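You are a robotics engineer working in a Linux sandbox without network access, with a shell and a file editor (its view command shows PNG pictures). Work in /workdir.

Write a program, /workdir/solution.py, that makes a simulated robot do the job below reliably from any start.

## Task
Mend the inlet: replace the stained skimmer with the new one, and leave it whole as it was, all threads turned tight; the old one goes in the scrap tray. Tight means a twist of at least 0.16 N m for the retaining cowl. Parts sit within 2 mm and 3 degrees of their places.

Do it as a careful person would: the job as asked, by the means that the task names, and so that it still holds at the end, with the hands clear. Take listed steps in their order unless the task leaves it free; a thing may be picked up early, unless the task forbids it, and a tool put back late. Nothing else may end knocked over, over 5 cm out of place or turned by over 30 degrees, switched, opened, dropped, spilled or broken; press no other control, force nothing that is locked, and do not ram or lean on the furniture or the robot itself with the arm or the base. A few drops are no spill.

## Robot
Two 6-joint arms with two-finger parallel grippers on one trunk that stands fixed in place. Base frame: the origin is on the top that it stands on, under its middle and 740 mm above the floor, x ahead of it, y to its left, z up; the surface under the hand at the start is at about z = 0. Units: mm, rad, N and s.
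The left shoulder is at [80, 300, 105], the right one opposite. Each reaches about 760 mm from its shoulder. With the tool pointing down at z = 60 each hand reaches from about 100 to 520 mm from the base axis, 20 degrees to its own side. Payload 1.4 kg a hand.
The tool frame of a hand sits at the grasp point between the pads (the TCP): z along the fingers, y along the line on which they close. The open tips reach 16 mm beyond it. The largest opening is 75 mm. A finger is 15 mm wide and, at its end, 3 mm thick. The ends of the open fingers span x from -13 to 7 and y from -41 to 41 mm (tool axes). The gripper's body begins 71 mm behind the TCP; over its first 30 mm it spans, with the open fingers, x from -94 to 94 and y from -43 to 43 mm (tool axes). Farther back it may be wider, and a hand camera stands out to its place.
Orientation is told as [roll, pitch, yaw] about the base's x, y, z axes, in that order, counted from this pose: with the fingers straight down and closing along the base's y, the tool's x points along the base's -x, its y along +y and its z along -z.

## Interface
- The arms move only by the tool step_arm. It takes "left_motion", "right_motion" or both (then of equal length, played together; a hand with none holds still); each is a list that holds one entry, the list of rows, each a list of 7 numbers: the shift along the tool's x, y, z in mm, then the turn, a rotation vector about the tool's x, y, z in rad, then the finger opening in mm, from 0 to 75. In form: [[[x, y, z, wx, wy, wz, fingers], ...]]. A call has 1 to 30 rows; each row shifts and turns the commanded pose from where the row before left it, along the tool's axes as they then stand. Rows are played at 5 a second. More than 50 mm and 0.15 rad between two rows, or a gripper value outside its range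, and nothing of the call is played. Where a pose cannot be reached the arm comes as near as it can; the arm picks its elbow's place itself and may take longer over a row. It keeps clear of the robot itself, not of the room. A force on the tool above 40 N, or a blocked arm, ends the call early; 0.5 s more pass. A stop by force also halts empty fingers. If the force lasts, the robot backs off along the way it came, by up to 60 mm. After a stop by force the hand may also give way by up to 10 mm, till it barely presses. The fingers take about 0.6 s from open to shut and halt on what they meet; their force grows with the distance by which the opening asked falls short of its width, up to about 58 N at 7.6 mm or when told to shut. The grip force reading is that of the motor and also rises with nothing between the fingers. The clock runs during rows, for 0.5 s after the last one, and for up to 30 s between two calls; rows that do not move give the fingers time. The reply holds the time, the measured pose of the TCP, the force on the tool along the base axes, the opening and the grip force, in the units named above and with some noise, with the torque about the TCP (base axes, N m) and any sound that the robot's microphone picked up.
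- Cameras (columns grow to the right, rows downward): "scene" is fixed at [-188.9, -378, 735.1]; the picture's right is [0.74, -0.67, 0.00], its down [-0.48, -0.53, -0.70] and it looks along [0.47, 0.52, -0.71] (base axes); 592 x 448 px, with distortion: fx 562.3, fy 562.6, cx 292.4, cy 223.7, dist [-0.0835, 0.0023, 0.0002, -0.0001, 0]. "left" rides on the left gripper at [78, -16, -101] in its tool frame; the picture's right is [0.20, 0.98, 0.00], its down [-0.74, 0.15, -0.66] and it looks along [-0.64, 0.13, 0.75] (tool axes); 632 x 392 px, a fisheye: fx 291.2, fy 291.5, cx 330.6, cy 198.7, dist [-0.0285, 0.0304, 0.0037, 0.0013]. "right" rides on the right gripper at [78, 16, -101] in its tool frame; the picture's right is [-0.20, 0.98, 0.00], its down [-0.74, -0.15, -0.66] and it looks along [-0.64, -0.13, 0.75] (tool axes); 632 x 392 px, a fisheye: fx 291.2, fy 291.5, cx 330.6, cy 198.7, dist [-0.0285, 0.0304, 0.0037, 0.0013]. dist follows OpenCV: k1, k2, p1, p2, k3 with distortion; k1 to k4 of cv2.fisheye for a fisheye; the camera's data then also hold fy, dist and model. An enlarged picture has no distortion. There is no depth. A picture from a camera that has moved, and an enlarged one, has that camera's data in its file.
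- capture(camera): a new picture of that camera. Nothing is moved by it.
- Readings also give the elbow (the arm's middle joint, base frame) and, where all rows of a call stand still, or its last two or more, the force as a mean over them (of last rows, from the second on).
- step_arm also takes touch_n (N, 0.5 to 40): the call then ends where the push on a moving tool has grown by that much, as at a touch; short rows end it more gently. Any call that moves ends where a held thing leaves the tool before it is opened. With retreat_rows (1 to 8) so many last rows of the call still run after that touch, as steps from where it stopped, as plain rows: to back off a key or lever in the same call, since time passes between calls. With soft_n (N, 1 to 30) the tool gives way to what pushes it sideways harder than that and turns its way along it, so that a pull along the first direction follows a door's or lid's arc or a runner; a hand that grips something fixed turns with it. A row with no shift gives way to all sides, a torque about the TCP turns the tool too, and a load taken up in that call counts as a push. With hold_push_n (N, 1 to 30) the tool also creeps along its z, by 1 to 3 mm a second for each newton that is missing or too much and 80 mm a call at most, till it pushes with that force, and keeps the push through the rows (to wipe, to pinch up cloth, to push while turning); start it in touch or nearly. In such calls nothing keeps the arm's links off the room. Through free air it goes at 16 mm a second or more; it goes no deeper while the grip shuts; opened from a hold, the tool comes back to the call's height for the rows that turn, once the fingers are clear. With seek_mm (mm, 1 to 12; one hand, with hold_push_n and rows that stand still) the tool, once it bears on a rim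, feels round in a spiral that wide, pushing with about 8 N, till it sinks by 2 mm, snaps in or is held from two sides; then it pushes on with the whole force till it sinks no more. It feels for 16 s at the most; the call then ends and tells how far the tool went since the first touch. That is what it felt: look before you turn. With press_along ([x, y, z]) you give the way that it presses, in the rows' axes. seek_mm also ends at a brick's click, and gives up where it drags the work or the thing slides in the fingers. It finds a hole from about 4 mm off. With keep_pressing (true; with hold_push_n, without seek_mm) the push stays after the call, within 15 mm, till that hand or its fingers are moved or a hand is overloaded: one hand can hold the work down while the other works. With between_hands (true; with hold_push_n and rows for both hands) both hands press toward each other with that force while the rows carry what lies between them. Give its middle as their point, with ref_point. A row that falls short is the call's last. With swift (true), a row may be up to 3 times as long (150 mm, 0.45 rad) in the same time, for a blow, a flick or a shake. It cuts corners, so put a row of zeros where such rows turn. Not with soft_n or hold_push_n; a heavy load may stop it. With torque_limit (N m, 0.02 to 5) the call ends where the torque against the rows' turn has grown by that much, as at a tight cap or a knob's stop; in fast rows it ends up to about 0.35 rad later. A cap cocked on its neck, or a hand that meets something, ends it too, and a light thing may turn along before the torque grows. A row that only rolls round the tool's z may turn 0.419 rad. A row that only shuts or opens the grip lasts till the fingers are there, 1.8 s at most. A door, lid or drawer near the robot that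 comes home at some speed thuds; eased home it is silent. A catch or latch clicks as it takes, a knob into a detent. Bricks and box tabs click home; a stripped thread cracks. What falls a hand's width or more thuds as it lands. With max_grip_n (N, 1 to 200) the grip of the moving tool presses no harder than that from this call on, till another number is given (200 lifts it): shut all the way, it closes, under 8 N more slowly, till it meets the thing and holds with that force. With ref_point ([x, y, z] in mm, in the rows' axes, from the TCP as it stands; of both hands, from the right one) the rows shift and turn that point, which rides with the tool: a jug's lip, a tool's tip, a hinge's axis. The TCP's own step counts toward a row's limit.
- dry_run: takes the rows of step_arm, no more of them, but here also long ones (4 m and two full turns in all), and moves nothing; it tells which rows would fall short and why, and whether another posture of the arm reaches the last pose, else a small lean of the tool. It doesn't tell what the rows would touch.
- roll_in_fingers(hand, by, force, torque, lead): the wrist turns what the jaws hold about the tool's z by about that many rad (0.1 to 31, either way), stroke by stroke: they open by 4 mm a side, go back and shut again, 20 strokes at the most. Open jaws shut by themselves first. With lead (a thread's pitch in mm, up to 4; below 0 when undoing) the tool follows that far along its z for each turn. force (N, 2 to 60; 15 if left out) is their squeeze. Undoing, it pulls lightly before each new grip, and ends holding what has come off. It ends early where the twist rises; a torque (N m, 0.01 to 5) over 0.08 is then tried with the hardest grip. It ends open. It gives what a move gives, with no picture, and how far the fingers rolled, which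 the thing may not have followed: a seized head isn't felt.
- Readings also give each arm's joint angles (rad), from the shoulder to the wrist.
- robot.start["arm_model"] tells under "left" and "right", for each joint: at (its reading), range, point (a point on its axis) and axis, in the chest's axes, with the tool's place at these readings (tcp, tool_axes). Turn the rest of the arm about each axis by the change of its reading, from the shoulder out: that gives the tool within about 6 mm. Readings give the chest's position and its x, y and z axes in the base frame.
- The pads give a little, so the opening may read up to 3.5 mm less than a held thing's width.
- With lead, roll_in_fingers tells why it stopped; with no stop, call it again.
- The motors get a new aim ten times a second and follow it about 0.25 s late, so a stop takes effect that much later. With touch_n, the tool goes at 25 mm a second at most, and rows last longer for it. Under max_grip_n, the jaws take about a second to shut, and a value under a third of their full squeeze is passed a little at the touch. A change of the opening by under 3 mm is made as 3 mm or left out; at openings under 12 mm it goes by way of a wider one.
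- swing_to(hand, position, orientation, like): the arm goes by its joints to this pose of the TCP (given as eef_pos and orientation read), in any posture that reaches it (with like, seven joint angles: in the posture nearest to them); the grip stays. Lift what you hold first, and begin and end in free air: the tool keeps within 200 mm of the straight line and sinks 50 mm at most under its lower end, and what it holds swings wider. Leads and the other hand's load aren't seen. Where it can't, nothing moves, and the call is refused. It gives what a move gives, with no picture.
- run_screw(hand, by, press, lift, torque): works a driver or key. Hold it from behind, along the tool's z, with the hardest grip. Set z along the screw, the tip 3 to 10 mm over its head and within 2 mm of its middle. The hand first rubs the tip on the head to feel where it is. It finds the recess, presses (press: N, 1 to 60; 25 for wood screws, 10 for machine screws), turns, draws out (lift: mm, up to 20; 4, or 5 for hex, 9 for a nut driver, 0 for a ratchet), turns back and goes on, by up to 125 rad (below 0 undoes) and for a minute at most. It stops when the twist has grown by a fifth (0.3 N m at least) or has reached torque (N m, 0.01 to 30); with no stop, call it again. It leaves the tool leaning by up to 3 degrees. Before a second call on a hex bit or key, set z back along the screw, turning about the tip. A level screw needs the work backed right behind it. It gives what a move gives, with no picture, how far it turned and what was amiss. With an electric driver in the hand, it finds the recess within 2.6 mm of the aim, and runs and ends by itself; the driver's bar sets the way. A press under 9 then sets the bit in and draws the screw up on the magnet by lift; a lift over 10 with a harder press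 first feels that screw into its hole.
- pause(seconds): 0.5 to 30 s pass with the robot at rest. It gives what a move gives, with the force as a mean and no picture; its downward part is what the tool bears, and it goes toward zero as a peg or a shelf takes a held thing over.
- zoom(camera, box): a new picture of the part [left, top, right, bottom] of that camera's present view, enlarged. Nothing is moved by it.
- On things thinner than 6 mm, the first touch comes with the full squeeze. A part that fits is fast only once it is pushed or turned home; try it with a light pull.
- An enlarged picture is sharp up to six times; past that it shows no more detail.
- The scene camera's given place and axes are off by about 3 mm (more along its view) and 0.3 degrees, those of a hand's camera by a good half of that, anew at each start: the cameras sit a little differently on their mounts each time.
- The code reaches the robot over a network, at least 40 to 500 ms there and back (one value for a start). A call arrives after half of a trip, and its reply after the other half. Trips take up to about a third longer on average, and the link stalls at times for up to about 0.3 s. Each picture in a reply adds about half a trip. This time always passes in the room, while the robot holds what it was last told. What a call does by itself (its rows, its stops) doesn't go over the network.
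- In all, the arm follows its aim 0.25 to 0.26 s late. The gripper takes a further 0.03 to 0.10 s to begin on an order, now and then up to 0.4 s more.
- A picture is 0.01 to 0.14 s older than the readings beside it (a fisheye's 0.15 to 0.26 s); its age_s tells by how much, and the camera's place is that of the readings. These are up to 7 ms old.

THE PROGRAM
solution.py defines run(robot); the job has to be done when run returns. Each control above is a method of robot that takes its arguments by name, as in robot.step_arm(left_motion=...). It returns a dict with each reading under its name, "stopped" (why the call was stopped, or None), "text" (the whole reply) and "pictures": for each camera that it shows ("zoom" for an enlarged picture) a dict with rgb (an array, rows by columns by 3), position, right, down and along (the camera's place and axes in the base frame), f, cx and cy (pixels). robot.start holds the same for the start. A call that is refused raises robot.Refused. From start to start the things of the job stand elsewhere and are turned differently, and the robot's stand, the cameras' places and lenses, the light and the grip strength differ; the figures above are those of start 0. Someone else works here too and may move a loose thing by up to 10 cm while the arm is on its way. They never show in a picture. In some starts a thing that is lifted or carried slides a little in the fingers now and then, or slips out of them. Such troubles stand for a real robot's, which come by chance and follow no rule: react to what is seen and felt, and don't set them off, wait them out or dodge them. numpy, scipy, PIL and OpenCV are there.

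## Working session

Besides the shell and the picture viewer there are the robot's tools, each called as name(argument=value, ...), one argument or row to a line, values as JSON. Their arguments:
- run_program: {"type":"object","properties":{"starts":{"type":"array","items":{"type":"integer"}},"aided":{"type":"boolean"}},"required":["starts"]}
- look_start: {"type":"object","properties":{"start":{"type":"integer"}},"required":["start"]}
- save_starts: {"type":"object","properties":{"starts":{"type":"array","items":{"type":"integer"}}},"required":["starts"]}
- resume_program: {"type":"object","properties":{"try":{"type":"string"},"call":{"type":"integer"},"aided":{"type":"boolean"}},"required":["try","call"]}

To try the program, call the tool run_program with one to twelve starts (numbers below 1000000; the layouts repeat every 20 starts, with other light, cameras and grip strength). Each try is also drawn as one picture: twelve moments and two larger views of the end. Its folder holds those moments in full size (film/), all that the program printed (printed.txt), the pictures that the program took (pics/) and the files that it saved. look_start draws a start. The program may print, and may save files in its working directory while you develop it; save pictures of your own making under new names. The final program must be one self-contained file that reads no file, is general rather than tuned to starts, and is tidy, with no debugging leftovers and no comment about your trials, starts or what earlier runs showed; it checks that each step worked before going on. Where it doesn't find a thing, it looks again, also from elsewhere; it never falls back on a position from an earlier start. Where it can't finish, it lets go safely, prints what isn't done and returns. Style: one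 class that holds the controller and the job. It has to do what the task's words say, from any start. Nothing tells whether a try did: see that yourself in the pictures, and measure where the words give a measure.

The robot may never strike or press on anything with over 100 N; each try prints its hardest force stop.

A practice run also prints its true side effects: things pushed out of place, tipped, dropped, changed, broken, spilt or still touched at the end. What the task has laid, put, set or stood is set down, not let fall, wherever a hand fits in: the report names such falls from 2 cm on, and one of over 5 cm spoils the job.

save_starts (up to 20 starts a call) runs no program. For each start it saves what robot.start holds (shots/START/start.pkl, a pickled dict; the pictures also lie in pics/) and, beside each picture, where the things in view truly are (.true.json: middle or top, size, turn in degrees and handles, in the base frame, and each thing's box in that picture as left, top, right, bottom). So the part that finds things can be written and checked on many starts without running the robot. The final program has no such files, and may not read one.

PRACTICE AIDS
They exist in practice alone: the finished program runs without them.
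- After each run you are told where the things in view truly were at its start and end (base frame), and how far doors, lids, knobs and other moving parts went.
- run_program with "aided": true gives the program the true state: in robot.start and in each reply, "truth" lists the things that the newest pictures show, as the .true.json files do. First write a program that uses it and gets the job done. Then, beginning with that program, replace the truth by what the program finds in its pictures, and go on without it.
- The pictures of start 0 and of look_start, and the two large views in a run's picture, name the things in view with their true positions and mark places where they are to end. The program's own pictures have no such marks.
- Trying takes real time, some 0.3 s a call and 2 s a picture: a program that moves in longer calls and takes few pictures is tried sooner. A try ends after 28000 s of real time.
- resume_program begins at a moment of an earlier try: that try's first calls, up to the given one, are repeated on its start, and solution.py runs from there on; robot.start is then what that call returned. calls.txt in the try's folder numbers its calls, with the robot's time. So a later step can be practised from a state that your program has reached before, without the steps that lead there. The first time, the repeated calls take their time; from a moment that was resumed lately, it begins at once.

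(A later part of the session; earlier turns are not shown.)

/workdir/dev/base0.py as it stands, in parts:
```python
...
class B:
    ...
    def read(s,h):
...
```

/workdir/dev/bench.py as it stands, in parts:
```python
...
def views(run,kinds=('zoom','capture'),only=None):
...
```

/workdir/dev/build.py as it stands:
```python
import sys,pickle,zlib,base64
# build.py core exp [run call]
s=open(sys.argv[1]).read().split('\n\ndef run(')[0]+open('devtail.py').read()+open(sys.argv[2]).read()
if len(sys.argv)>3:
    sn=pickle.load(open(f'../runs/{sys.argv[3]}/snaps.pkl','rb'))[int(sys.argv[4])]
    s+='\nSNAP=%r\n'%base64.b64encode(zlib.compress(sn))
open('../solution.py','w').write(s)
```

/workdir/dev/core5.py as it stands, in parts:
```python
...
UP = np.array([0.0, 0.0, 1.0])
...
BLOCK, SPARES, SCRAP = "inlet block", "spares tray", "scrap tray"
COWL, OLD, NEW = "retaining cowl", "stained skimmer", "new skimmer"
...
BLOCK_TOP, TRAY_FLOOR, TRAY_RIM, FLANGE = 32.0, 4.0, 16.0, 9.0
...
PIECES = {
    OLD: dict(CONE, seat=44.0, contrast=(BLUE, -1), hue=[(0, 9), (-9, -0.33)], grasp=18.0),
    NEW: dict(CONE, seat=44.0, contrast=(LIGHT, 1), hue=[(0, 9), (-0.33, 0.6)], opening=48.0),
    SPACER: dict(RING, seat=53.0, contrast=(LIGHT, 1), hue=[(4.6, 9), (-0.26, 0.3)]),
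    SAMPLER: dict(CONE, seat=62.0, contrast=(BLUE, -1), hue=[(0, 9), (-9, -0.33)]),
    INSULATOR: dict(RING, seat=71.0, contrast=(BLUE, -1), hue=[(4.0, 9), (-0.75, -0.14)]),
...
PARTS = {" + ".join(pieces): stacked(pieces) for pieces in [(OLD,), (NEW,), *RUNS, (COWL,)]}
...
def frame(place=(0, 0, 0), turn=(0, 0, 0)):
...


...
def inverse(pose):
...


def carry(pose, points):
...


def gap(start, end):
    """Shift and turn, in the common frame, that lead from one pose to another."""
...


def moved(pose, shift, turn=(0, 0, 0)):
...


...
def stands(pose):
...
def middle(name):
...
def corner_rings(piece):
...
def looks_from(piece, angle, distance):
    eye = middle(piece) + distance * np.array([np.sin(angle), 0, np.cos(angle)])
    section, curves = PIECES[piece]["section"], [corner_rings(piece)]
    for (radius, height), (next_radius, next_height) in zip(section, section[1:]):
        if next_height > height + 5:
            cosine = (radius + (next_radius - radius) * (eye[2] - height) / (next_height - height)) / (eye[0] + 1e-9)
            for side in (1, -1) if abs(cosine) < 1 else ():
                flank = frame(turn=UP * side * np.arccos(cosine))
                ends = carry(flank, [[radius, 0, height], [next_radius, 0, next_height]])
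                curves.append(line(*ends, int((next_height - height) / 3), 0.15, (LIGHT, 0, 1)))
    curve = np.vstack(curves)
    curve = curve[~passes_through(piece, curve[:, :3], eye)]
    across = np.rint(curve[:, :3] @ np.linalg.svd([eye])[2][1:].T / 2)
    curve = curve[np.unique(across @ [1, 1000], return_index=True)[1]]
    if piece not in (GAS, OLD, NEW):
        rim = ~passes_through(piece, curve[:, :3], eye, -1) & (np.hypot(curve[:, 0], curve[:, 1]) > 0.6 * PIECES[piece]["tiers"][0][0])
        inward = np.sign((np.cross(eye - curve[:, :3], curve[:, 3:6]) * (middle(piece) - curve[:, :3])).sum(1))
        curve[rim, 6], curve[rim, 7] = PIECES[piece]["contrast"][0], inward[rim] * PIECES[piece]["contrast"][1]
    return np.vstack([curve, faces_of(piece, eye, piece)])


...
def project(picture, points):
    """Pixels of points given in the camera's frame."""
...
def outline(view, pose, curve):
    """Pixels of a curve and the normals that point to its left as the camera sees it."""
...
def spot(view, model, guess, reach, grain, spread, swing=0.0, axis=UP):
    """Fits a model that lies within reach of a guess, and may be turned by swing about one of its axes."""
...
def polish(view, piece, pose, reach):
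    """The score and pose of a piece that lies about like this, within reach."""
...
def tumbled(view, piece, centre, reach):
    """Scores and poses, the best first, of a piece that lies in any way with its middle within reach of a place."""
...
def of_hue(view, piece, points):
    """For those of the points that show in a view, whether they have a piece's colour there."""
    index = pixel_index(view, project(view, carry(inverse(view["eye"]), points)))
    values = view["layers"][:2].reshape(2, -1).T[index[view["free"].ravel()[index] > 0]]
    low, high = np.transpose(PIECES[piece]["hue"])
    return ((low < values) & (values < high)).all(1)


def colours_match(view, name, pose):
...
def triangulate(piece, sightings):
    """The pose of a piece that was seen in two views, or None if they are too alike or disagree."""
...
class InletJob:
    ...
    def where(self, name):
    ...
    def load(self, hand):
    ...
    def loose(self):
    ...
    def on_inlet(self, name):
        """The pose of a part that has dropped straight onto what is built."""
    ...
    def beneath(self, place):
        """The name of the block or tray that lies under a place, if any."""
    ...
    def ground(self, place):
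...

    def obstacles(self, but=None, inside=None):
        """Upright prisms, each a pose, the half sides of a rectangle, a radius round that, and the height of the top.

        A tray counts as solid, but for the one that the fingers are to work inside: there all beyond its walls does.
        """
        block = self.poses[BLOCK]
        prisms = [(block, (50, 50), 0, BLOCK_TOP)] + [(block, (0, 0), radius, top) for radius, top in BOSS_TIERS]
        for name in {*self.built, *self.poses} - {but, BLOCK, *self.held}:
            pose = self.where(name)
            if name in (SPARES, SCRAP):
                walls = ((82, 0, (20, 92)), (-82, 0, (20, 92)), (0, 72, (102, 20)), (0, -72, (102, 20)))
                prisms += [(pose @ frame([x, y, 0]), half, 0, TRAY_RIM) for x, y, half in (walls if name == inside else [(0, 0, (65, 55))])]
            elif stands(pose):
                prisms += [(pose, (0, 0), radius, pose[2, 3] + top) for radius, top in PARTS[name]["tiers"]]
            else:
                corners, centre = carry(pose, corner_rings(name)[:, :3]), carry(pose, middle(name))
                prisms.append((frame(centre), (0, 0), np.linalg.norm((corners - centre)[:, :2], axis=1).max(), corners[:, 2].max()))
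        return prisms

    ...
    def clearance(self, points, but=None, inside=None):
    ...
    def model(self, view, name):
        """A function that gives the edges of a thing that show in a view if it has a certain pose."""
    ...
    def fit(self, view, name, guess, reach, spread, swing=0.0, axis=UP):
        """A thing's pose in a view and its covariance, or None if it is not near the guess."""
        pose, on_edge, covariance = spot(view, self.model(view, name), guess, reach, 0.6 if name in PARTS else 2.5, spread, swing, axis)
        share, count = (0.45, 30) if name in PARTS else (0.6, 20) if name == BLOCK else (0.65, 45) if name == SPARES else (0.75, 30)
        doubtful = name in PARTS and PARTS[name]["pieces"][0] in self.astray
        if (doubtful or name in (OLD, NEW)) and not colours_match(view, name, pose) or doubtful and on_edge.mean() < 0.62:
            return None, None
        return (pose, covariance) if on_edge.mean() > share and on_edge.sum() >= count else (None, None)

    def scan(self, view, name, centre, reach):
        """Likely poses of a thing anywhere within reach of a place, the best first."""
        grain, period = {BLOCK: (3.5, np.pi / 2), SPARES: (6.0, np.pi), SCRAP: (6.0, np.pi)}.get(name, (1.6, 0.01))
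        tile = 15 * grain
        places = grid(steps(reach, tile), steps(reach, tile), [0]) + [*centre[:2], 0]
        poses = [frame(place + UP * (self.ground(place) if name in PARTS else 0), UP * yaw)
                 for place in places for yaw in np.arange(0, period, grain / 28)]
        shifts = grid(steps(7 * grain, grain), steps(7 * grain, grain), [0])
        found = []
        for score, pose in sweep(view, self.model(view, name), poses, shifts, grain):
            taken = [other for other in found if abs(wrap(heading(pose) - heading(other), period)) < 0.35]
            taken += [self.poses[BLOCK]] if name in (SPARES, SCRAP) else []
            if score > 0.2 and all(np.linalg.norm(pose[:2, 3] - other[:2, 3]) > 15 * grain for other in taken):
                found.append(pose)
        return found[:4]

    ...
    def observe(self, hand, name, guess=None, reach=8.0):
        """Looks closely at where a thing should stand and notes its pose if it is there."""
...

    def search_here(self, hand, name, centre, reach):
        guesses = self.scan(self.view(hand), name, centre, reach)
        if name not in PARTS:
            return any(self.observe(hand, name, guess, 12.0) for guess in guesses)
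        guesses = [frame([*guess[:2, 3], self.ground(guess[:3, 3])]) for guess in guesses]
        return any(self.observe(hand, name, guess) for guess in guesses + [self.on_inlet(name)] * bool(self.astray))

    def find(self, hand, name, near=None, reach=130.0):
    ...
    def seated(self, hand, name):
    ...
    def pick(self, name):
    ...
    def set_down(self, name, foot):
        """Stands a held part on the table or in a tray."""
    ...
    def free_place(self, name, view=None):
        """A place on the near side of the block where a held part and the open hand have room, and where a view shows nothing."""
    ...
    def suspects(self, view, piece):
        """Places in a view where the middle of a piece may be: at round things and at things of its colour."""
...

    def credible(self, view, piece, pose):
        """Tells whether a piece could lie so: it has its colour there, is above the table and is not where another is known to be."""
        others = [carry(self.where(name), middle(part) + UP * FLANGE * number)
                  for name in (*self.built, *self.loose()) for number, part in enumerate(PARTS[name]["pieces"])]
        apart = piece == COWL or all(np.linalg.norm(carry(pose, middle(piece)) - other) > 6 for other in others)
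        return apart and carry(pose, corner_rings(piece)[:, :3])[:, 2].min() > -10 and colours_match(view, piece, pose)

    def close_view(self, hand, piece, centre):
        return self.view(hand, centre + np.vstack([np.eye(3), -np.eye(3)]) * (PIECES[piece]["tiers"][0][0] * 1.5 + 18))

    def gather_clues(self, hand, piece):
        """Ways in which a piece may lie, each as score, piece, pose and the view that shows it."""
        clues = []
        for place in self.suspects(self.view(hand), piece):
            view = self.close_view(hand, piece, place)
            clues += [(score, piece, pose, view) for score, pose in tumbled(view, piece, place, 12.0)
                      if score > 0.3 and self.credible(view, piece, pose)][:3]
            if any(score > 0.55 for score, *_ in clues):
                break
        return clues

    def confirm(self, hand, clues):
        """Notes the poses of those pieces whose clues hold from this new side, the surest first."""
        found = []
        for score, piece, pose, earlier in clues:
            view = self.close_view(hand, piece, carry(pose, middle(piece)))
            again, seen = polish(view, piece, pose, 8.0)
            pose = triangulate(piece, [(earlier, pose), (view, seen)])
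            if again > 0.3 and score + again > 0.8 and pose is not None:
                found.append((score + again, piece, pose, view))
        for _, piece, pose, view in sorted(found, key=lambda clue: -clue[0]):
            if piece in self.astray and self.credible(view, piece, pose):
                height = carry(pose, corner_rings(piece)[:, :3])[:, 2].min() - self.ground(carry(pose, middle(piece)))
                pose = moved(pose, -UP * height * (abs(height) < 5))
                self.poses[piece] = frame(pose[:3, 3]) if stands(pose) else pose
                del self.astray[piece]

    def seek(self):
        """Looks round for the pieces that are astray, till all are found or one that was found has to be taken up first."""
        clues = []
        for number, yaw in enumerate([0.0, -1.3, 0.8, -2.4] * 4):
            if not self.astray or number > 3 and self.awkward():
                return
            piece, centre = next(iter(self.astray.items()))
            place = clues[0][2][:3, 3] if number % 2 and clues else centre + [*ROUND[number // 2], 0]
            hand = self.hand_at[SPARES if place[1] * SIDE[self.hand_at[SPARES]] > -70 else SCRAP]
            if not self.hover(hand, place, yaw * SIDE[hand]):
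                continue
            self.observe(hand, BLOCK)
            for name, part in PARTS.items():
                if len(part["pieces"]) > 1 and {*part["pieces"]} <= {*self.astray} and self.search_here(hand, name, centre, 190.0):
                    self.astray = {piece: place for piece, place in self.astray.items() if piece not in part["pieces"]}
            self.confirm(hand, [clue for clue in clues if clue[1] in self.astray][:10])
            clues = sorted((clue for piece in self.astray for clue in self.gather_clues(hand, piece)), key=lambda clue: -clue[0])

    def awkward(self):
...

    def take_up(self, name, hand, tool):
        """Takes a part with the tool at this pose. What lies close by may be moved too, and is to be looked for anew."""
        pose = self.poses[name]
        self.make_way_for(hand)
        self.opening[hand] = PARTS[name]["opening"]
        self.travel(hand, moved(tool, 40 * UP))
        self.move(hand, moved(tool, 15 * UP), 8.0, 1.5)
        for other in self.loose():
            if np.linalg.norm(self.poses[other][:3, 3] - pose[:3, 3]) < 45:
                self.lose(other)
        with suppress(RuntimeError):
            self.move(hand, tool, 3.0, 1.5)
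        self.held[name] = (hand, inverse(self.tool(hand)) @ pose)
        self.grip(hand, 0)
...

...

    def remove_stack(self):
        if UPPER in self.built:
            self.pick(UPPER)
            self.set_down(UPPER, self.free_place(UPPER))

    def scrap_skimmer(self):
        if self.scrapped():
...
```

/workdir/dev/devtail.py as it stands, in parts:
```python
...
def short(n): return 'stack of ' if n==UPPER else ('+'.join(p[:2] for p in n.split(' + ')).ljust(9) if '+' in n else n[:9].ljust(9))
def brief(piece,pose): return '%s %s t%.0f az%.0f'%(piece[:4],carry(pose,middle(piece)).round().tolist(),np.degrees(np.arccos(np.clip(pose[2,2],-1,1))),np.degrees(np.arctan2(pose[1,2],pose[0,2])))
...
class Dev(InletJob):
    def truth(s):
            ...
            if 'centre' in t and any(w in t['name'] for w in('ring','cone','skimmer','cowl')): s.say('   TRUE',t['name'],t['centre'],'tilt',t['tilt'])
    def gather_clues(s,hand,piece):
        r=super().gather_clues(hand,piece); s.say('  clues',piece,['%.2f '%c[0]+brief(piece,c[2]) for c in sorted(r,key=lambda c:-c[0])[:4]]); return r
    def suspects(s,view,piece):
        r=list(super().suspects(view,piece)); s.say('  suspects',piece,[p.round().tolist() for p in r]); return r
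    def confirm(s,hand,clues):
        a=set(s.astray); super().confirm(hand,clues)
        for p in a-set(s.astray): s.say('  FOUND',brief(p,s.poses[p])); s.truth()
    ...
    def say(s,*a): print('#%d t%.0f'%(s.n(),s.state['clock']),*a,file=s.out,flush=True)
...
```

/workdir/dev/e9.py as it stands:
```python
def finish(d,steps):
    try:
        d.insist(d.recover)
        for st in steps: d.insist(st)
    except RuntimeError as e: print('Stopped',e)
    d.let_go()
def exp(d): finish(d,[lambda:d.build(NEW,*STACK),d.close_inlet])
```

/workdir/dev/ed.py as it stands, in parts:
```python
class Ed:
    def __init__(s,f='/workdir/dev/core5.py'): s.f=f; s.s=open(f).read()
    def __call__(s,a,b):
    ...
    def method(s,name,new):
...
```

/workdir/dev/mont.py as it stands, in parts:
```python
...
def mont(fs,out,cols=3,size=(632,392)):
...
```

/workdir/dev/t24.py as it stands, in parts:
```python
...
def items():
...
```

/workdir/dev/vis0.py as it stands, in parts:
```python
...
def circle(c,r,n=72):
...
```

```bash
cd /workdir/dev; export OMP_NUM_THREADS=1; cat > /tmp/p.py <<'E'
import sys; sys.path.insert(0,'/workdir/dev')
from ed import Ed
with Ed() as rep:
    rep('    if piece not in (GAS, OLD, NEW):','    if piece not in (GAS, NEW):')
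    rep('''    values = view["layers"][:2].reshape(2, -1).T[index[view["free"].ravel()[index] > 0]]
    low, high = np.transpose(PIECES[piece]["hue"])
''','''    values = view["layers"].reshape(3, -1).T[index[view["free"].ravel()[index] > 0]]
    low, high = np.transpose([*PIECES[piece]["hue"], (-9, 0.75)])
''')
    rep('''        doubtful = name in PARTS and PARTS[name]["pieces"][0] in self.astray
        if (doubtful or name in (OLD, NEW)) and not colours_match(view, name, pose) or doubtful and on_edge.mean() < 0.62:
            return None, None
''','''        doubtful = name in (OLD, NEW) or name in PARTS and PARTS[name]["pieces"][0] in self.astray
        if doubtful and not colours_match(view, name, pose):
            return None, None
''')
    rep('''    def scan(self, view, name, centre, reach):
''','''    def scan(self, view, name, centre, reach, least=0.2):
''')
    rep('if score > 0.2 and all(','if score > least and all(')
    rep.method('search_here','''
    def search_here(self, hand, name, centre, reach):
        guesses = self.scan(self.view(hand), name, centre, reach)
        if name in PARTS:
            return any(self.observe(hand, name, self.grounded(guess[:3, 3])) for guess in guesses)
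        return any(self.observe(hand, name, guess, 12.0) for guess in guesses)
''')
    rep('''    def obstacles(self, but=None, inside=None):
''','''    def grounded(self, place):
        return frame([*place[:2], self.ground(place)])

    def obstacles(self, but=None, inside=None):
''')
    rep.method('credible','''
    def credible(self, view, piece, pose):
        """Tells whether a piece could lie so: it has its colour there, runs into nothing and is not where another is known to be."""
        centre, corners = carry(pose, middle(piece)), carry(pose, corner_rings(piece)[:, :3])
        others = [carry(self.where(name), middle(part) + UP * FLANGE * number)
                  for name in (*self.built, *self.loose()) for number, part in enumerate(PARTS[name]["pieces"])]
        apart = piece == COWL or all((np.abs(centre - other) > [10, 10, 6.5]).any() for other in others)
        return apart and min(corners[:, 2].min(), self.clearance(corners, inside=self.beneath(centre))) > -7 and colours_match(view, piece, pose)

    def found(self, hand, name, pose):
        """Notes where a part that was astray has turned up. If it sits on its seat, it counts as built."""
        self.astray = {piece: place for piece, place in self.astray.items() if piece not in PARTS[name]["pieces"]}
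        self.poses[name] = frame(pose[:3, 3]) if stands(pose) else pose
        height = self.on_inlet(name)[2, 3] - self.poses[BLOCK][2, 3]
        if stands(pose) and np.linalg.norm(gap(pose, self.on_inlet(name))[:3]) < 6 and (name == COWL or self.seated(hand, name)):
            self.built[name] = height
            del self.poses[name]

    def find_lots(self, hand, view, centre):
        """Looks for pieces of the stack that still stand on one another."""
        for name, part in PARTS.items():
            if len(part["pieces"]) > 1 and {*part["pieces"]} <= {*self.astray}:
                guesses = [self.grounded(guess[:3, 3]) for guess in self.scan(view, name, centre, 190.0, 0.4)]
                guesses = [guess for guess in guesses if self.clearance([guess[:3, 3] + UP], inside=self.beneath(guess[:3, 3])) > 0]
                if any(self.observe(hand, name, guess) for guess in [*guesses, self.on_inlet(name)]):
                    self.found(hand, name, self.poses[name])
''')
    rep.method('gather_clues','''
    def gather_clues(self, hand, overview, piece):
        """Ways in which a piece may lie, each as score, piece, pose and the view that shows it. One that plainly stands is found."""
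        clues = []
        for place in self.suspects(overview, piece):
            view = self.close_view(hand, piece, place)
            ways = [(score, pose) for score, pose in tumbled(view, piece, place, 12.0) if score > 0.3 and self.credible(view, piece, pose)]
            if ways and stands(ways[0][1]) and all(pose[2, 2] > 0.95 or score < ways[0][0] - 0.1 for score, pose in ways):
                if self.observe(hand, piece, frame(ways[0][1][:3, 3])):
                    self.found(hand, piece, self.poses[piece])
                    return []
            clues += [(score, piece, pose, view) for score, pose in ways[:3]]
            if ways and ways[0][0] > 0.5:
                break
        return clues
''')
    rep.method('confirm','''
    def confirm(self, hand, clues):
        """Notes the poses of those pieces whose clues hold from this new side, the surest first."""
        rated = []
        for score, piece, pose, earlier in clues:
            view = self.close_view(hand, piece, carry(pose, middle(piece)))
            again, seen = polish(view, piece, pose, 8.0)
            pose = triangulate(piece, [(earlier, pose), (view, seen)])
            if again > 0.3 and score + again > 0.8 and pose is not None:
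                rated.append((score + again, piece, pose, view))
        for _, piece, pose, view in sorted(rated, key=lambda clue: -clue[0]):
            if piece in self.astray and self.credible(view, piece, pose):
                height = carry(pose, corner_rings(piece)[:, :3])[:, 2].min() - self.ground(carry(pose, middle(piece)))
                self.found(hand, piece, moved(pose, -UP * height) if abs(height) < 5 else pose)
''')
    rep('''            for name, part in PARTS.items():
                if len(part["pieces"]) > 1 and {*part["pieces"]} <= {*self.astray} and self.search_here(hand, name, centre, 190.0):
                    self.astray = {piece: place for piece, place in self.astray.items() if piece not in part["pieces"]}
            self.confirm(hand, [clue for clue in clues if clue[1] in self.astray][:10])
            clues = sorted((clue for piece in self.astray for clue in self.gather_clues(hand, piece)), key=lambda clue: -clue[0])
''','''            view = self.view(hand)
            self.find_lots(hand, view, centre)
            self.confirm(hand, [clue for clue in clues if clue[1] in self.astray][:10])
            clues = sorted((clue for piece in list(self.astray) for clue in self.gather_clues(hand, view, piece)), key=lambda clue: -clue[0])
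''')
    rep.method('remove_stack','''
    def remove_stack(self):
        for name in sorted({*self.built} - {OLD}, key=self.built.get, reverse=True):
            self.pick(name)
            self.set_down(name, self.free_place(name))
''')
s=open('/workdir/dev/devtail.py').read()
s=s.replace("def gather_clues(s,hand,piece):\n        r=super().gather_clues(hand,piece)","def gather_clues(s,hand,view,piece):\n        r=super().gather_clues(hand,view,piece)")
a=s.index("    def confirm(s,hand,clues):"); b=s.index("    def take_up")
s=s[:a]+"""    def found(s,hand,name,pose):
        super().found(hand,name,pose); s.say('  FOUND',short(name),brief(name,pose),'built' if name in s.built else 'loose'); s.truth()
"""+s[b:]
open('/workdir/dev/devtail.py','w').write(s)
E
python3 /tmp/p.py; python3 build.py core5.py e9.py 020_start46 217
```

```text
(no output)
```

resume_program(
  try="020_start46",
  call=217,
  aided=true,
)

```text
start 46: the program crashed; ended at 418 s after 13 calls; force stops 0; side effects: none; picture: runs/024_start46/film.png
truly, at the start (base frame, mm): new skimmer middle [273.0, 264.0, 15.0], turned -59.0 degrees; gas cone middle [290.0, 90.0, 95.0], turned -90.0 degrees; retaining cowl middle [290.0, 90.0, 64.0], turned -90.0 degrees; scrap tray top [263.0, -126.0, 4.0], turned -56.0 degrees; spares tray middle [288.0, 282.0, 8.0], turned -116.0 degrees; yellow duster middle [408.0, 496.0, 17.0], its own corners [[301.0, 566.0, 1.0], [304.0, 464.0, 1.0], [497.0, 487.0, 1.0], [448.0, 605.0, 1.0]], 33% lying open; scrap tray middle [263.0, -126.0, 8.0], turned -56.0 degrees; ion inlet leaflet middle [548.0, 92.0, 133.0], turned -75.0 degrees; inlet block middle [290.0, 90.0, 24.0], turned -90.0 degrees
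truly, at the end (base frame, mm): new skimmer middle [290.0, 90.0, 55.0], turned -67.0 degrees; white spacer ring middle [201.0, 30.0, 7.0], turned -86.0 degrees; sampling cone middle [201.0, 30.0, 20.0], turned -86.0 degrees; beige insulator ring middle [201.0, 30.0, 25.0], turned -82.0 degrees; gas cone middle [166.0, -23.0, 15.0], turned -88.0 degrees; retaining cowl middle [165.0, 111.0, 29.0], turned -45.0 degrees; stained skimmer middle [262.0, -127.0, 15.0], turned -94.0 degrees; scrap tray top [262.0, -126.0, 4.0], turned -56.0 degrees; scrap tray middle [262.0, -126.0, 8.0], turned -56.0 degrees; inlet block middle [290.0, 90.0, 24.0], turned -90.0 degrees; spares tray middle [288.0, 282.0, 8.0], turned -116.0 degrees; ion inlet leaflet middle [548.0, 92.0, 133.0], turned -75.0 degrees
Traceback (most recent call last):
  File "solution.py", line 1719, in run
    try: exp(d)
         ~~~^^^
  File "solution.py", line 1727, in exp
    def exp(d): finish(d,[lambda:d.build(NEW,*STACK),d.close_inlet])
                ~~~~~~^^^^^^^^^^^^^^^^^^^^^^^^^^^^^^^^^^^^^^^^^^^^^^
  File "solution.py", line 1723, in finish
    d.insist(d.recover)
    ~~~~~~~~^^^^^^^^^^^
  File "solution.py", line 1589, in insist
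    return step()
  File "solution.py", line 1711, in f
    try: r=getattr(InletJob,n)(s,*a,**k)
           ~~~~~~~~~~~~~~~~~~~^^^^^^^^^^
  File "solution.py", line 1526, in recover
    self.seek()
    ~~~~~~~~~^^
  File "solution.py", line 1711, in f
    try: r=getattr(InletJob,n)(s,*a,**k)
           ~~~~~~~~~~~~~~~~~~~^^^^^^^^^^
  File "solution.py", line 1432, in seek
    self.find_lots(hand, view, centre)
    ~~~~~~~~~~~~~~^^^^^^^^^^^^^^^^^^^^
  File "solution.py", line 1383, in find_lots
    guesses = [guess for guess in guesses if self.clearance([guess[:3, 3] + UP], inside=self.beneath(guess[:3, 3])) > 0]
                                             ~~~~~~~~~~~~~~^^^^^^^^^^^^^^^^^^^^^^^^^^^^^^^^^^^^^^^^^^^^^^^^^^^^^^^^
  File "solution.py", line 693, in clearance
    return np.maximum(*self.distances(points, self.obstacles(but, inside) + trunk)).min()
                       ~~~~~~~~~~~~~~^^^^^^^^^^^^^^^^^^^^^^^^^^^^^^^^^^^^^^^^^^^^^
  File "solution.py", line 688, in distances
    above.append(points[:, 2] - top)
                 ~~~~~~^^^^^^
TypeError: list indices must be integers or slices, not tuple
```

```bash
cd /workdir/dev; sed -i 's/self.clearance(\[guess\[:3, 3\] + UP\], inside/self.clearance(carry(guess, [UP]), inside/' core5.py; python3 build.py core5.py e9.py 020_start46 217
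```

```text
(no output)
```

resume_program(
  try="020_start46",
  call=217,
  aided=true,
)

```text
start 46: the program ran to its end; ended at 774 s after 229 calls; force stops 0; side effects: none; picture: runs/025_start46/film.png
truly, at the start (base frame, mm): new skimmer middle [273.0, 264.0, 15.0], turned -59.0 degrees; gas cone middle [290.0, 90.0, 95.0], turned -90.0 degrees; retaining cowl middle [290.0, 90.0, 64.0], turned -90.0 degrees; scrap tray top [263.0, -126.0, 4.0], turned -56.0 degrees; spares tray middle [288.0, 282.0, 8.0], turned -116.0 degrees; yellow duster middle [408.0, 496.0, 17.0], its own corners [[301.0, 566.0, 1.0], [304.0, 464.0, 1.0], [497.0, 487.0, 1.0], [448.0, 605.0, 1.0]], 33% lying open; scrap tray middle [263.0, -126.0, 8.0], turned -56.0 degrees; ion inlet leaflet middle [548.0, 92.0, 133.0], turned -75.0 degrees; inlet block middle [290.0, 90.0, 24.0], turned -90.0 degrees
truly, at the end (base frame, mm): gas cone middle [113.0, -55.0, 15.0], turned -88.0 degrees; retaining cowl middle [290.0, 90.0, 64.0], turned 11.0 degrees; stained skimmer middle [289.0, 90.0, 91.0], turned -91.0 degrees; scrap tray top [263.0, -126.0, 4.0], turned -56.0 degrees; spares tray middle [288.0, 282.0, 8.0], turned -116.0 degrees; scrap tray middle [263.0, -126.0, 8.0], turned -56.0 degrees; inlet block middle [290.0, 90.0, 24.0], turned -90.0 degrees; yellow duster middle [408.0, 496.0, 17.0], its own corners [[301.0, 566.0, 1.0], [304.0, 464.0, 1.0], [497.0, 487.0, 1.0], [448.0, 605.0, 1.0]], 33% lying open; ion inlet leaflet middle [548.0, 92.0, 133.0], turned -75.0 degrees
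```

```bash
cd /workdir; cat runs/025_start46/printed.txt; grep -v "  \. " runs/025_start46/dev.txt | cut -c1-230 | head -90
```

```text
#217 t389 > recover
#217 t389 > unload spacer ring + sampling cone + insulator ring + gas cone
#219 t392 > free_place spacer ring + sampling cone + insulator ring + gas cone
#219 t392 < free_place [173.64 -20.43   0.  ]
#223 t406 > lose spacer ring + sampling cone + insulator ring + gas cone
#225 t411 > seek
#225 t411 > hover left [173.23 -21.16   1.61] 0.0
#227 t415 < hover True
#228 t415   fit inlet blo ok 1.00/85 [291.2  86.8   1.2] d [-0.3 -1.   1.7] tilt 0.3 yaw -0.2 true [290.0, 90.0] 0.0 0 -90.0
#229 t415   scan stack of  0.31 []
#230 t415   fit stack of  FAIL 0.00/0 [287.8  83.2  49.2] d [-3.4 -3.5 -5. ] tilt 0.0 yaw -0.2 true [200.0, 30.0] 0.0 0 -86.0
#230 t415   scan sp+sa+in  0.75 [[204.0, 28.0, 0.0], [178.0, 132.0, 0.0], [274.0, 180.0, 0.0], [240.0, -122.0, 4.0]]
#231 t415   fit sp+sa+in  ok 0.70/134 [201.4  27.1   2.1] d [-2.2 -1.3  2.1] tilt 0.6 yaw 0.0 true [200.0, 30.0] 0.0 0 -86.0
#231 t415   FOUND sp+sa+in  spac [201.0, 27.0, 18.0] t0 az0 loose
#231 t415    TRUE new skimmer [290.0, 90.0, 55.0] tilt 0
#231 t415    TRUE white spacer ring [200.0, 30.0, 7.0] tilt 0
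#231 t415    TRUE sampling cone [200.0, 30.0, 20.0] tilt 0
#231 t415    TRUE beige insulator ring [201.0, 30.0, 25.0] tilt 0
#231 t415    TRUE gas cone [166.0, -23.0, 15.0] tilt 0
#231 t415    TRUE retaining cowl [165.0, 111.0, 29.0] tilt 0
#231 t415    TRUE stained skimmer [262.0, -127.0, 15.0] tilt 0
#231 t415   scan gas cone  0.58 [[207.0, 28.0, 0.0], [181.0, 134.0, 0.0], [264.0, -133.0, 4.0], [274.0, 140.0, 0.0]]
#231 t415   suspects gas cone [[312.0, 33.0, 12.0], [164.0, -25.0, 12.0], [281.0, 197.0, 12.0]]
#234 t415   fit gas cone  ok 0.47/50 [170.8 -24.5  -8.1] d [ 3.   0.7 -7.4] tilt 0.1 yaw -0.0 true [166.0, -23.0] 0.0 0 -88.0
#234 t415   clues gas cone ['0.54 gas  [168.0, -25.0, 6.0] t1 az87', '0.53 gas  [167.0, -25.0, 9.0] t3 az-2', '0.53 gas  [168.0, -25.0, 7.0] t3 az-39']
#234 t415 > hover left [167.86 -25.17  -0.72] -1.3
#235 t433 < hover True
#236 t433   fit inlet blo ok 1.00/125 [291.3  86.5   0.7] d [ 0.1 -0.3 -0.5] tilt 0.2 yaw -0.3 true [290.0, 90.0] 0.0 0 -90.0
#238 t433   tri gas  [168.0, -25.0, 6.0] t1 az87 | 0.46 gas  [167.0, -26.0, 9.0] t1 az13 -> gas  [167.0, -26.0, 9.0] t1 az47
#239 t433   tri gas  [167.0, -25.0, 9.0] t3 az-2 | 0.48 gas  [167.0, -26.0, 10.0] t1 az-134 -> gas  [166.0, -25.0, 10.0] t1 az-30
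#240 t433   tri gas  [168.0, -25.0, 7.0] t3 az-39 | 0.48 gas  [167.0, -26.0, 9.0] t0 az-83 -> gas  [167.0, -26.0, 9.0] t2 az-45
#240 t433   FOUND gas cone  gas  [166.0, -25.0, 7.0] t1 az-30 loose
#240 t433    TRUE new skimmer [290.0, 90.0, 55.0] tilt 0
#240 t433    TRUE white spacer ring [200.0, 30.0, 7.0] tilt 0
#240 t433    TRUE sampling cone [200.0, 30.0, 20.0] tilt 0
#240 t433    TRUE beige insulator ring [201.0, 30.0, 25.0] tilt 0
#240 t433    TRUE gas cone [166.0, -23.0, 15.0] tilt 0
#240 t433    TRUE retaining cowl [165.0, 111.0, 29.0] tilt 0
#240 t433    TRUE stained skimmer [262.0, -127.0, 15.0] tilt 0
#240 t433 > check_inlet
#240 t433 > hover left [291.32  86.45   0.67] 0.0
#241 t440 < hover True
#242 t440   fit inlet blo ok 1.00/128 [291.1  87.2  -0.4] d [-0.3  0.7 -1.1] tilt 0.1 yaw -0.2 true [290.0, 90.0] 0.0 0 -90.0
#243 t440   fit new skimm ok 0.69/120 [291.3  87.6  42.8] d [ 0.3  0.4 -0.8] tilt 0.8 yaw -0.2 true [290.0, 90.0] 44.0 0 -67.0
#243 t440 < check_inlet True
#243 t440 > fit_part spacer ring + sampling cone + insulator ring
#243 t440 > straddle left spacer ring + sampling cone + insulator ring
#246 t446   fit sp+sa+in  ok 0.67/125 [202.   27.3   1.3] d [ 0.6  0.1 -0.8] tilt 0.5 yaw 0.0 true [200.0, 30.0] 0.0 0 -86.0
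#248 t448   fit sp+sa+in  ok 0.69/129 [201.   26.1   0.8] d [-1.1 -1.1 -0.6] tilt 0.6 yaw 0.0 true [200.0, 30.0] 0.0 0 -86.0
#251 t451   fit sp+sa+in  ok 0.68/126 [201.2  26.7   1.4] d [0.2 0.5 0.7] tilt 0.5 yaw 0.0 true [200.0, 30.0] 0.0 0 -86.0
#252 t454 > raise_off spacer ring + sampling cone + insulator ring
#255 t457   fit sp+sa+in  ok 0.72/116 [200.7  25.4   7. ] d [ 0.4 -0.9  0. ] tilt 0.7 yaw 27.8 true [201.0, 29.0] 5.0 0 -85.0
#255 t457 > spacer_held spacer ring + sampling cone + insulator ring
#256 t457 < spacer_held True
#256 t457 > seat spacer ring + sampling cone + insulator ring 53.0
#259 t463   fit inlet blo ok 1.00/93 [291.3  88.   -0.5] d [ 0.3  0.8 -0. ] tilt 0.1 yaw -0.0 true [290.0, 90.0] 0.0 0 -90.0
#260 t463   fit sp+sa+in  ok 0.74/119 [292.6  89.7  72.8] d [-0.1  0.   0. ] tilt 0.3 yaw 27.7 true [291.0, 92.0] 73.0 0 -86.0
#264 t468   fit inlet blo ok 1.00/93 [291.3  87.4  -0.5] d [-0.  -0.5 -0. ] tilt 0.1 yaw -0.1 true [290.0, 90.0] 0.0 0 -90.0
#265 t468   fit sp+sa+in  ok 0.70/113 [291.9  88.5  69.5] d [ 0. -0. -0.] tilt 0.0 yaw 27.5 true [290.0, 91.0] 70.0 1 -86.0
#267 t471   fit inlet blo ok 0.99/91 [291.1  87.1  -0.4] d [-0.3 -0.4  0.1] tilt 0.1 yaw -0.1 true [290.0, 90.0] 0.0 0 -90.0
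#268 t471   fit sp+sa+in  ok 0.72/116 [291.6  88.1  59.7] d [-0.1 -0.   0.1] tilt 0.0 yaw 27.4 true [290.0, 91.0] 60.0 1 -86.0
#270 t474   fit inlet blo ok 0.99/91 [290.2  86.4  -0.7] d [-0.9 -0.6 -0.3] tilt 0.2 yaw -0.2 true [290.0, 90.0] 0.0 0 -90.0
#271 t474   fit sp+sa+in  ok 0.73/117 [291.5  86.9  57.5] d [ 0.   0.  -0.1] tilt 0.0 yaw 27.4 true [291.0, 90.0] 58.0 1 -86.0
#274 t480   fit inlet blo ok 0.99/90 [290.   86.1  -1.1] d [-0.2 -0.3 -0.4] tilt 0.3 yaw -0.4 true [290.0, 90.0] 0.0 0 -90.0
#275 t480   fit sp+sa+in  ok 0.75/120 [290.   85.9  51.9] d [ 0.  -0.  -0.1] tilt 0.3 yaw 27.3 true [290.0, 90.0] 53.0 0 -86.0
#277 t484   fit inlet blo ok 0.80/95 [290.6  86.7  -0.5] d [0.6 0.6 0.6] tilt 0.1 yaw -0.2 true [290.0, 90.0] 0.0 0 -90.0
#278 t484   fit sp+sa+in  ok 0.70/130 [290.4  86.6  52.5] d [-0.3 -0.1 -0. ] tilt 0.4 yaw -0.2 true [290.0, 90.0] 53.0 0 -86.0
#279 t487 > fit_part gas cone
#279 t487 > straddle left gas cone
#285 t495   fit gas cone  FAIL 0.00/0 [178.6 -29.1   4.2] d [12.2 -3.8  3.8] tilt 0.0 yaw -0.0 true [113.0, -55.0] 0.0 0 -88.0
#285 t495 > hover left [166.36 -25.28   0.37]
#287 t499 < hover True
#288 t499   scan gas cone  0.28 [[266.0, -67.0, 4.0], [160.0, 103.0, 0.0], [264.0, -134.0, 4.0], [229.0, -115.0, 4.0]]
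#289 t499   fit gas cone  FAIL 0.12/14 [268.2 -67.4   1.6] d [ 2.6 -0.6 -2.4] tilt 1.2 yaw 0.0 true [113.0, -55.0] 0.0 0 -88.0
#290 t499   fit gas cone  FAIL 0.13/15 [169.7 104.6  -6.1] d [ 9.8  1.8 -6.1] tilt 0.6 yaw -0.0 true [113.0, -55.0] 0.0 0 -88.0
#291 t499   fit gas cone  ok 0.62/31 [ 259.7 -128.1    9.7] d [-4.3  6.   5.7] tilt 1.9 yaw -0.0 true [113.0, -55.0] 0.0 0 -88.0
#294 t505   fit gas cone  ok 0.60/65 [ 262.9 -129.5    4.8] d [ 3.2 -1.4 -4.8] tilt 1.1 yaw -0.0 true [113.0, -55.0] 0.0 0 -88.0
#297 t509   fit gas cone  ok 0.65/70 [ 262.7 -129.8    5.3] d [-0.2 -0.3  0.4] tilt 1.2 yaw -0.0 true [113.0, -55.0] 0.0 0 -88.0
#300 t512   fit gas cone  ok 0.57/61 [ 262.3 -130.     5.3] d [-0.3 -0.2  0.1] tilt 1.2 yaw 0.0 true [113.0, -55.0] 0.0 0 -88.0
#302 t516 > raise_off gas cone
#305 t519   fit gas cone  ok 0.60/62 [ 261.6 -130.    10.7] d [-0.4  0.  -0.1] tilt 1.0 yaw 32.8 true [113.0, -55.0] 0.0 0 -88.0
#309 t524   fit gas cone  ok 0.69/71 [ 262.8 -130.9   33.2] d [-0.  -0.1  0.2] tilt 0.4 yaw 33.1 true [113.0, -55.0] 0.0 0 -88.0
#309 t524 > seat gas cone 80.0
#311 t530   fit inlet blo ok 1.00/96 [291.4  87.8  -0.3] d [0.8 1.1 0.2] tilt 0.1 yaw -0.1 true [290.0, 90.0] 0.0 0 -90.0
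#312 t530   fit gas cone  ok 0.66/69 [291.6  87.8  87.9] d [-0.3 -0.1 -0.2] tilt 0.7 yaw 37.5 true [113.0, -55.0] 0.0 0 -88.0
#314 t533   fit inlet blo ok 0.99/95 [291.1  87.2  -0.4] d [-0.3 -0.6 -0.1] tilt 0.1 yaw -0.2 true [290.0, 90.0] 0.0 0 -90.0
#315 t533   fit gas cone  ok 0.70/73 [290.9  87.5  87.5] d [ 0. -0. -0.] tilt 0.1 yaw 37.5 true [113.0, -55.0] 0.0 0 -88.0
#320 t538   fit inlet blo ok 0.99/94 [291.3  87.8  -0.5] d [ 0.2  0.6 -0.2] tilt 0.1 yaw -0.1 true [290.0, 90.0] 0.0 0 -90.0
#321 t538   fit gas cone  ok 0.60/62 [290.9  87.6  84.6] d [-0.1 -0.1  0.2] tilt 0.0 yaw 37.5 true [113.0, -55.0] 0.0 0 -88.0
#324 t544   fit inlet blo ok 0.99/93 [290.8  87.3  -1.3] d [-0.5 -0.5 -0.8] tilt 0.2 yaw -0.3 true [290.0, 90.0] 0.0 0 -90.0
```

```bash
cd /workdir/dev; export OMP_NUM_THREADS=1; python3 - <<'E'
import pickle
st,log=pickle.load(open('/workdir/runs/025_start46/log.pkl','rb'))
last=None
for i,(k,a,r) in enumerate(log[:80]):
    for t in r.get('truth',[]):
        if t['name']=='gas cone' and 'centre' in t: print(217+i+1,r['clock'],t['centre'],t['yaw'],end=' | ')
E
echo; sed -n '/^#279/,/^#288/p' ../runs/025_start46/dev.txt | cut -c1-200; ls ../runs/025_start46 | grep -v "^s0"
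```

```text
218 391.8 [282.0, 82.0, 102.0] -83.0 | 
#279 t487   . 6 rows touch_n=12.5 l [292.5  85.7 102.1] [-0.3 -0.2 27.6] F [-0.6, 0.0, -0.8] -0.03 w 54.0 0.1 q1.25
#279 t487 > fit_part gas cone
#279 t487 > straddle left gas cone
#280 t488   . 2 rows  l [291.   86.5 108. ] [-0.3 -0.1 27.6] F [0.0, -0.3, -1.0] 0.04 w 54.0 0.1 q1.28
#281 t490   . 2 rows  l [292.2  85.8 112. ] [-0.5 -0.2 27.5] F [-0.3, 0.1, -0.5] -0.02 w 54.0 0.1 q1.29
#282 t491   . 2 rows  l [291.4  85.9 111. ] [-0.1 -0.1 27.4] F [-0.9, 0.7, -0.7] -0.01 w 54.0 0.1 q1.29
#283 t493   . 10 rows  l [166.3 -28.3  91. ] [-0.1  0.2 28.5] F [0.0, 0.4, -0.8] -0.03 w 54.0 0.0 q1.22
#284 t495   . 4 rows  l [167.3 -24.6  56. ] [-0.   0.2 28.8] F [-0.7, -0.3, 0.4] -0.01 w 54.0 0.1 q1.08
#285 t495   fit gas cone  FAIL 0.00/0 [178.6 -29.1   4.2] d [12.2 -3.8  3.8] tilt 0.0 yaw -0.0 true [113.0, -55.0] 0.0 0 -88.0
#285 t495 > hover left [166.36 -25.28   0.37]
#286 t497   . 4 rows  l [167.3 -24.1  89. ] [ 0.1  0.2 28.3] F [0.1, 0.5, -0.6] 0.03 w 74.9 0.1 q1.21
#287 t499   . 6 rows  l [167.2 -25.3 137.7] [-0.  -0.2 -1.4] F [1.0, 0.3, -0.4] 0.01 w 74.9 0.0 q1.43
#287 t499 < hover True
#288 t499   scan gas cone  0.28 [[266.0, -67.0, 4.0], [160.0, 103.0, 0.0], [264.0, -134.0, 4.0], [229.0, -115.0, 4.0]]
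calls.txt
dev.txt
film
film.png
log.pkl
pics
printed.txt
snaps.pkl
solution.pyTraceback (most recent call last):
  File "<stdin>", line 6, in <module>
KeyError: 'clock'
```

```bash
cd /workdir/dev; export OMP_NUM_THREADS=1; python3 - <<'E'
import pickle
st,log=pickle.load(open('/workdir/runs/025_start46/log.pkl','rb'))
last=None
for i,(k,a,r) in enumerate(log[:80]):
    for t in r.get('truth',[]):
        if t['name']=='gas cone' and 'centre' in t and t['centre']!=last: print(217+i+1,k,t['centre'],t['yaw']); last=t['centre']
E
sed -n '/^#240/,/^#256/p' ../runs/025_start46/dev.txt | grep "  \. " | cut -c1-200; ls ../runs/025_start46/pics | head -50 | tr '\n' ' '
```

```text
218 step_arm [282.0, 82.0, 102.0] -83.0
220 step_arm [165.0, -20.0, 45.0] -88.0
221 step_arm [166.0, -23.0, 16.0] -88.0
224 step_arm [166.0, -23.0, 15.0] -88.0
283 step_arm [113.0, -55.0, 15.0] -88.0
#241 t440   . 11 rows  l [290.5  86.7 133.1] [ 0.4  0.3 -3.2] F [0.6, -0.6, 0.0] -0.02 w 74.9 0.1 q1.41
#244 t444   . 8 rows  l [200.2  27.5  91.3] [-0.1  0.1 27.7] F [0.5, -1.4, -0.3] -0.02 w 54.0 0.0 q1.20
#245 t446   . 4 rows  l [203.2  26.2  61.9] [-0.4  0.1 28. ] F [-0.2, 0.1, 0.2] 0.02 w 54.0 0.1 q1.08
#247 t448   . 5 rows touch_n=12.5 l [201.3  27.5  30.9] [ 0.1 -0.2 27.3] F [-0.8, 1.5, 0.3] 0.03 w 54.0 0.0 q0.96
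#249 t450   . 3 rows touch_n=12.5 l [202.1  26.   19.2] [ 0.  -0.3 27.3] F [-0.1, -0.6, 0.8] 0.01 w 54.0 0.0 q0.92
#250 t451   . 2 rows touch_n=12.5 l [201.8  26.3  17.9] [-0.1  0.1 27.7] F [-0.1, -0.1, 0.2] 0.0 w 54.0 0.1 q0.91
#252 t454   . 6 rows max_grip=200 l [202.   25.8  18.2] [-0.1  0.  27.6] F [-0.2, -0.6, 0.7] 0.01 w 37.2 52.0 q0.91
#253 t456   . 5 rows touch_n=12.5 l [202.2  25.1  22. ] [ 0.   0.  27.6] F [1.3, 0.2, -1.6] 0.01 w 37.2 51.7 q0.93
#254 t457   . 2 rows touch_n=12.5 l [201.2  25.4  23.7] [-0.   0.1 27.8] F [0.3, -1.1, -1.2] -0.01 w 37.2 51.8 q0.94
254_zoom.json 254_zoom.png 256_scene.json 256_scene.png 266_zoom.json 266_zoom.png 267_left.json 267_left.png 268_zoom.json 268_zoom.png 269_zoom.json 269_zoom.png 270_zoom.json 270_zoom.png 271_zoom.json 271_zoom.png 272_zoom.json 272_zoom.png 274_zoom.json 274_zoom.png 275_left.json 275_left.png 276_zoom.json 276_zoom.png 277_zoom.json 277_zoom.png 278_zoom.json 278_zoom.png 281_zoom.json 281_zoom.png 282_zoom.json 282_zoom.png 285_zoom.json 285_zoom.png 287_zoom.json 287_zoom.png 290_zoom.json 290_zoom.png 294_zoom.json 294_zoom.png 295_zoom.json 295_zoom.png 298_zoom.json 298_zoom.png 300_zoom.json 300_zoom.png 304_zoom.json 304_zoom.png 305_zoom.json 305_zoom.png 
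```

```bash
cd /workdir/dev; export OMP_NUM_THREADS=1; cat > t32.py <<'E'
from bench import *
import mont
fs=[]
for run,ns in (('025_start46',(234,238)),('023_start46',(284,))):
  for n,kind,cam,j,v,T in views(run,only=lambda n:n in ns):
    g=frame(T[GAS]['centre']*[1,1,0]); pose,oe,_=spot(v,j.model(v,GAS),g,8.,.6,[2,2,2,.01,.01,1e-4]); print(n,oe.mean(),(pose[:3,3]-g[:3,3]).round(1))
    s,p=polish(v,GAS,g,8.); print('  polish',s,(p[:3,3]-g[:3,3]).round(1))
    u=project(v,carry(inverse(v['eye']),carry(p,UP*10))).astype(int); im=np.uint8(255*(v['rgb']/255.)**.7); big=cv2.resize(im,None,fx=2,fy=2)
    for k in (0,1):
        b=big.copy()
        if k:
            for q in outline(v,p,j.model(v,GAS)(p))[0]: cv2.circle(b,(int(2*q[0]+.5),int(2*q[1]+.5)),2,(0,255,0),-1)
        f='/tmp/o%d.jpg'%len(fs); cv2.imwrite(f,b[max(0,2*u[1]-300):2*u[1]+300,max(0,2*u[0]-300):2*u[0]+300,::-1]); fs.append(f)
mont.mont(fs[::2]+fs[1::2],'/workdir/pics/m.png',3,(520,520))
E
python3 t32.py
```

```text
234 0.4485981308411215 [ 1.3  1.3 -2.4]
  polish 0.5751504410315563 [-0.1  1.2  0.1]
238 0.5504587155963303 [-0.7  0.7  2.9]
  polish 0.47382277800693173 [-0.5  0.5  1.9]
284 0.5092592592592593 [ 3.8  1.2 -8.5]
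  polish 0.5329393501933273 [-0.5  0.7  1. ]
```

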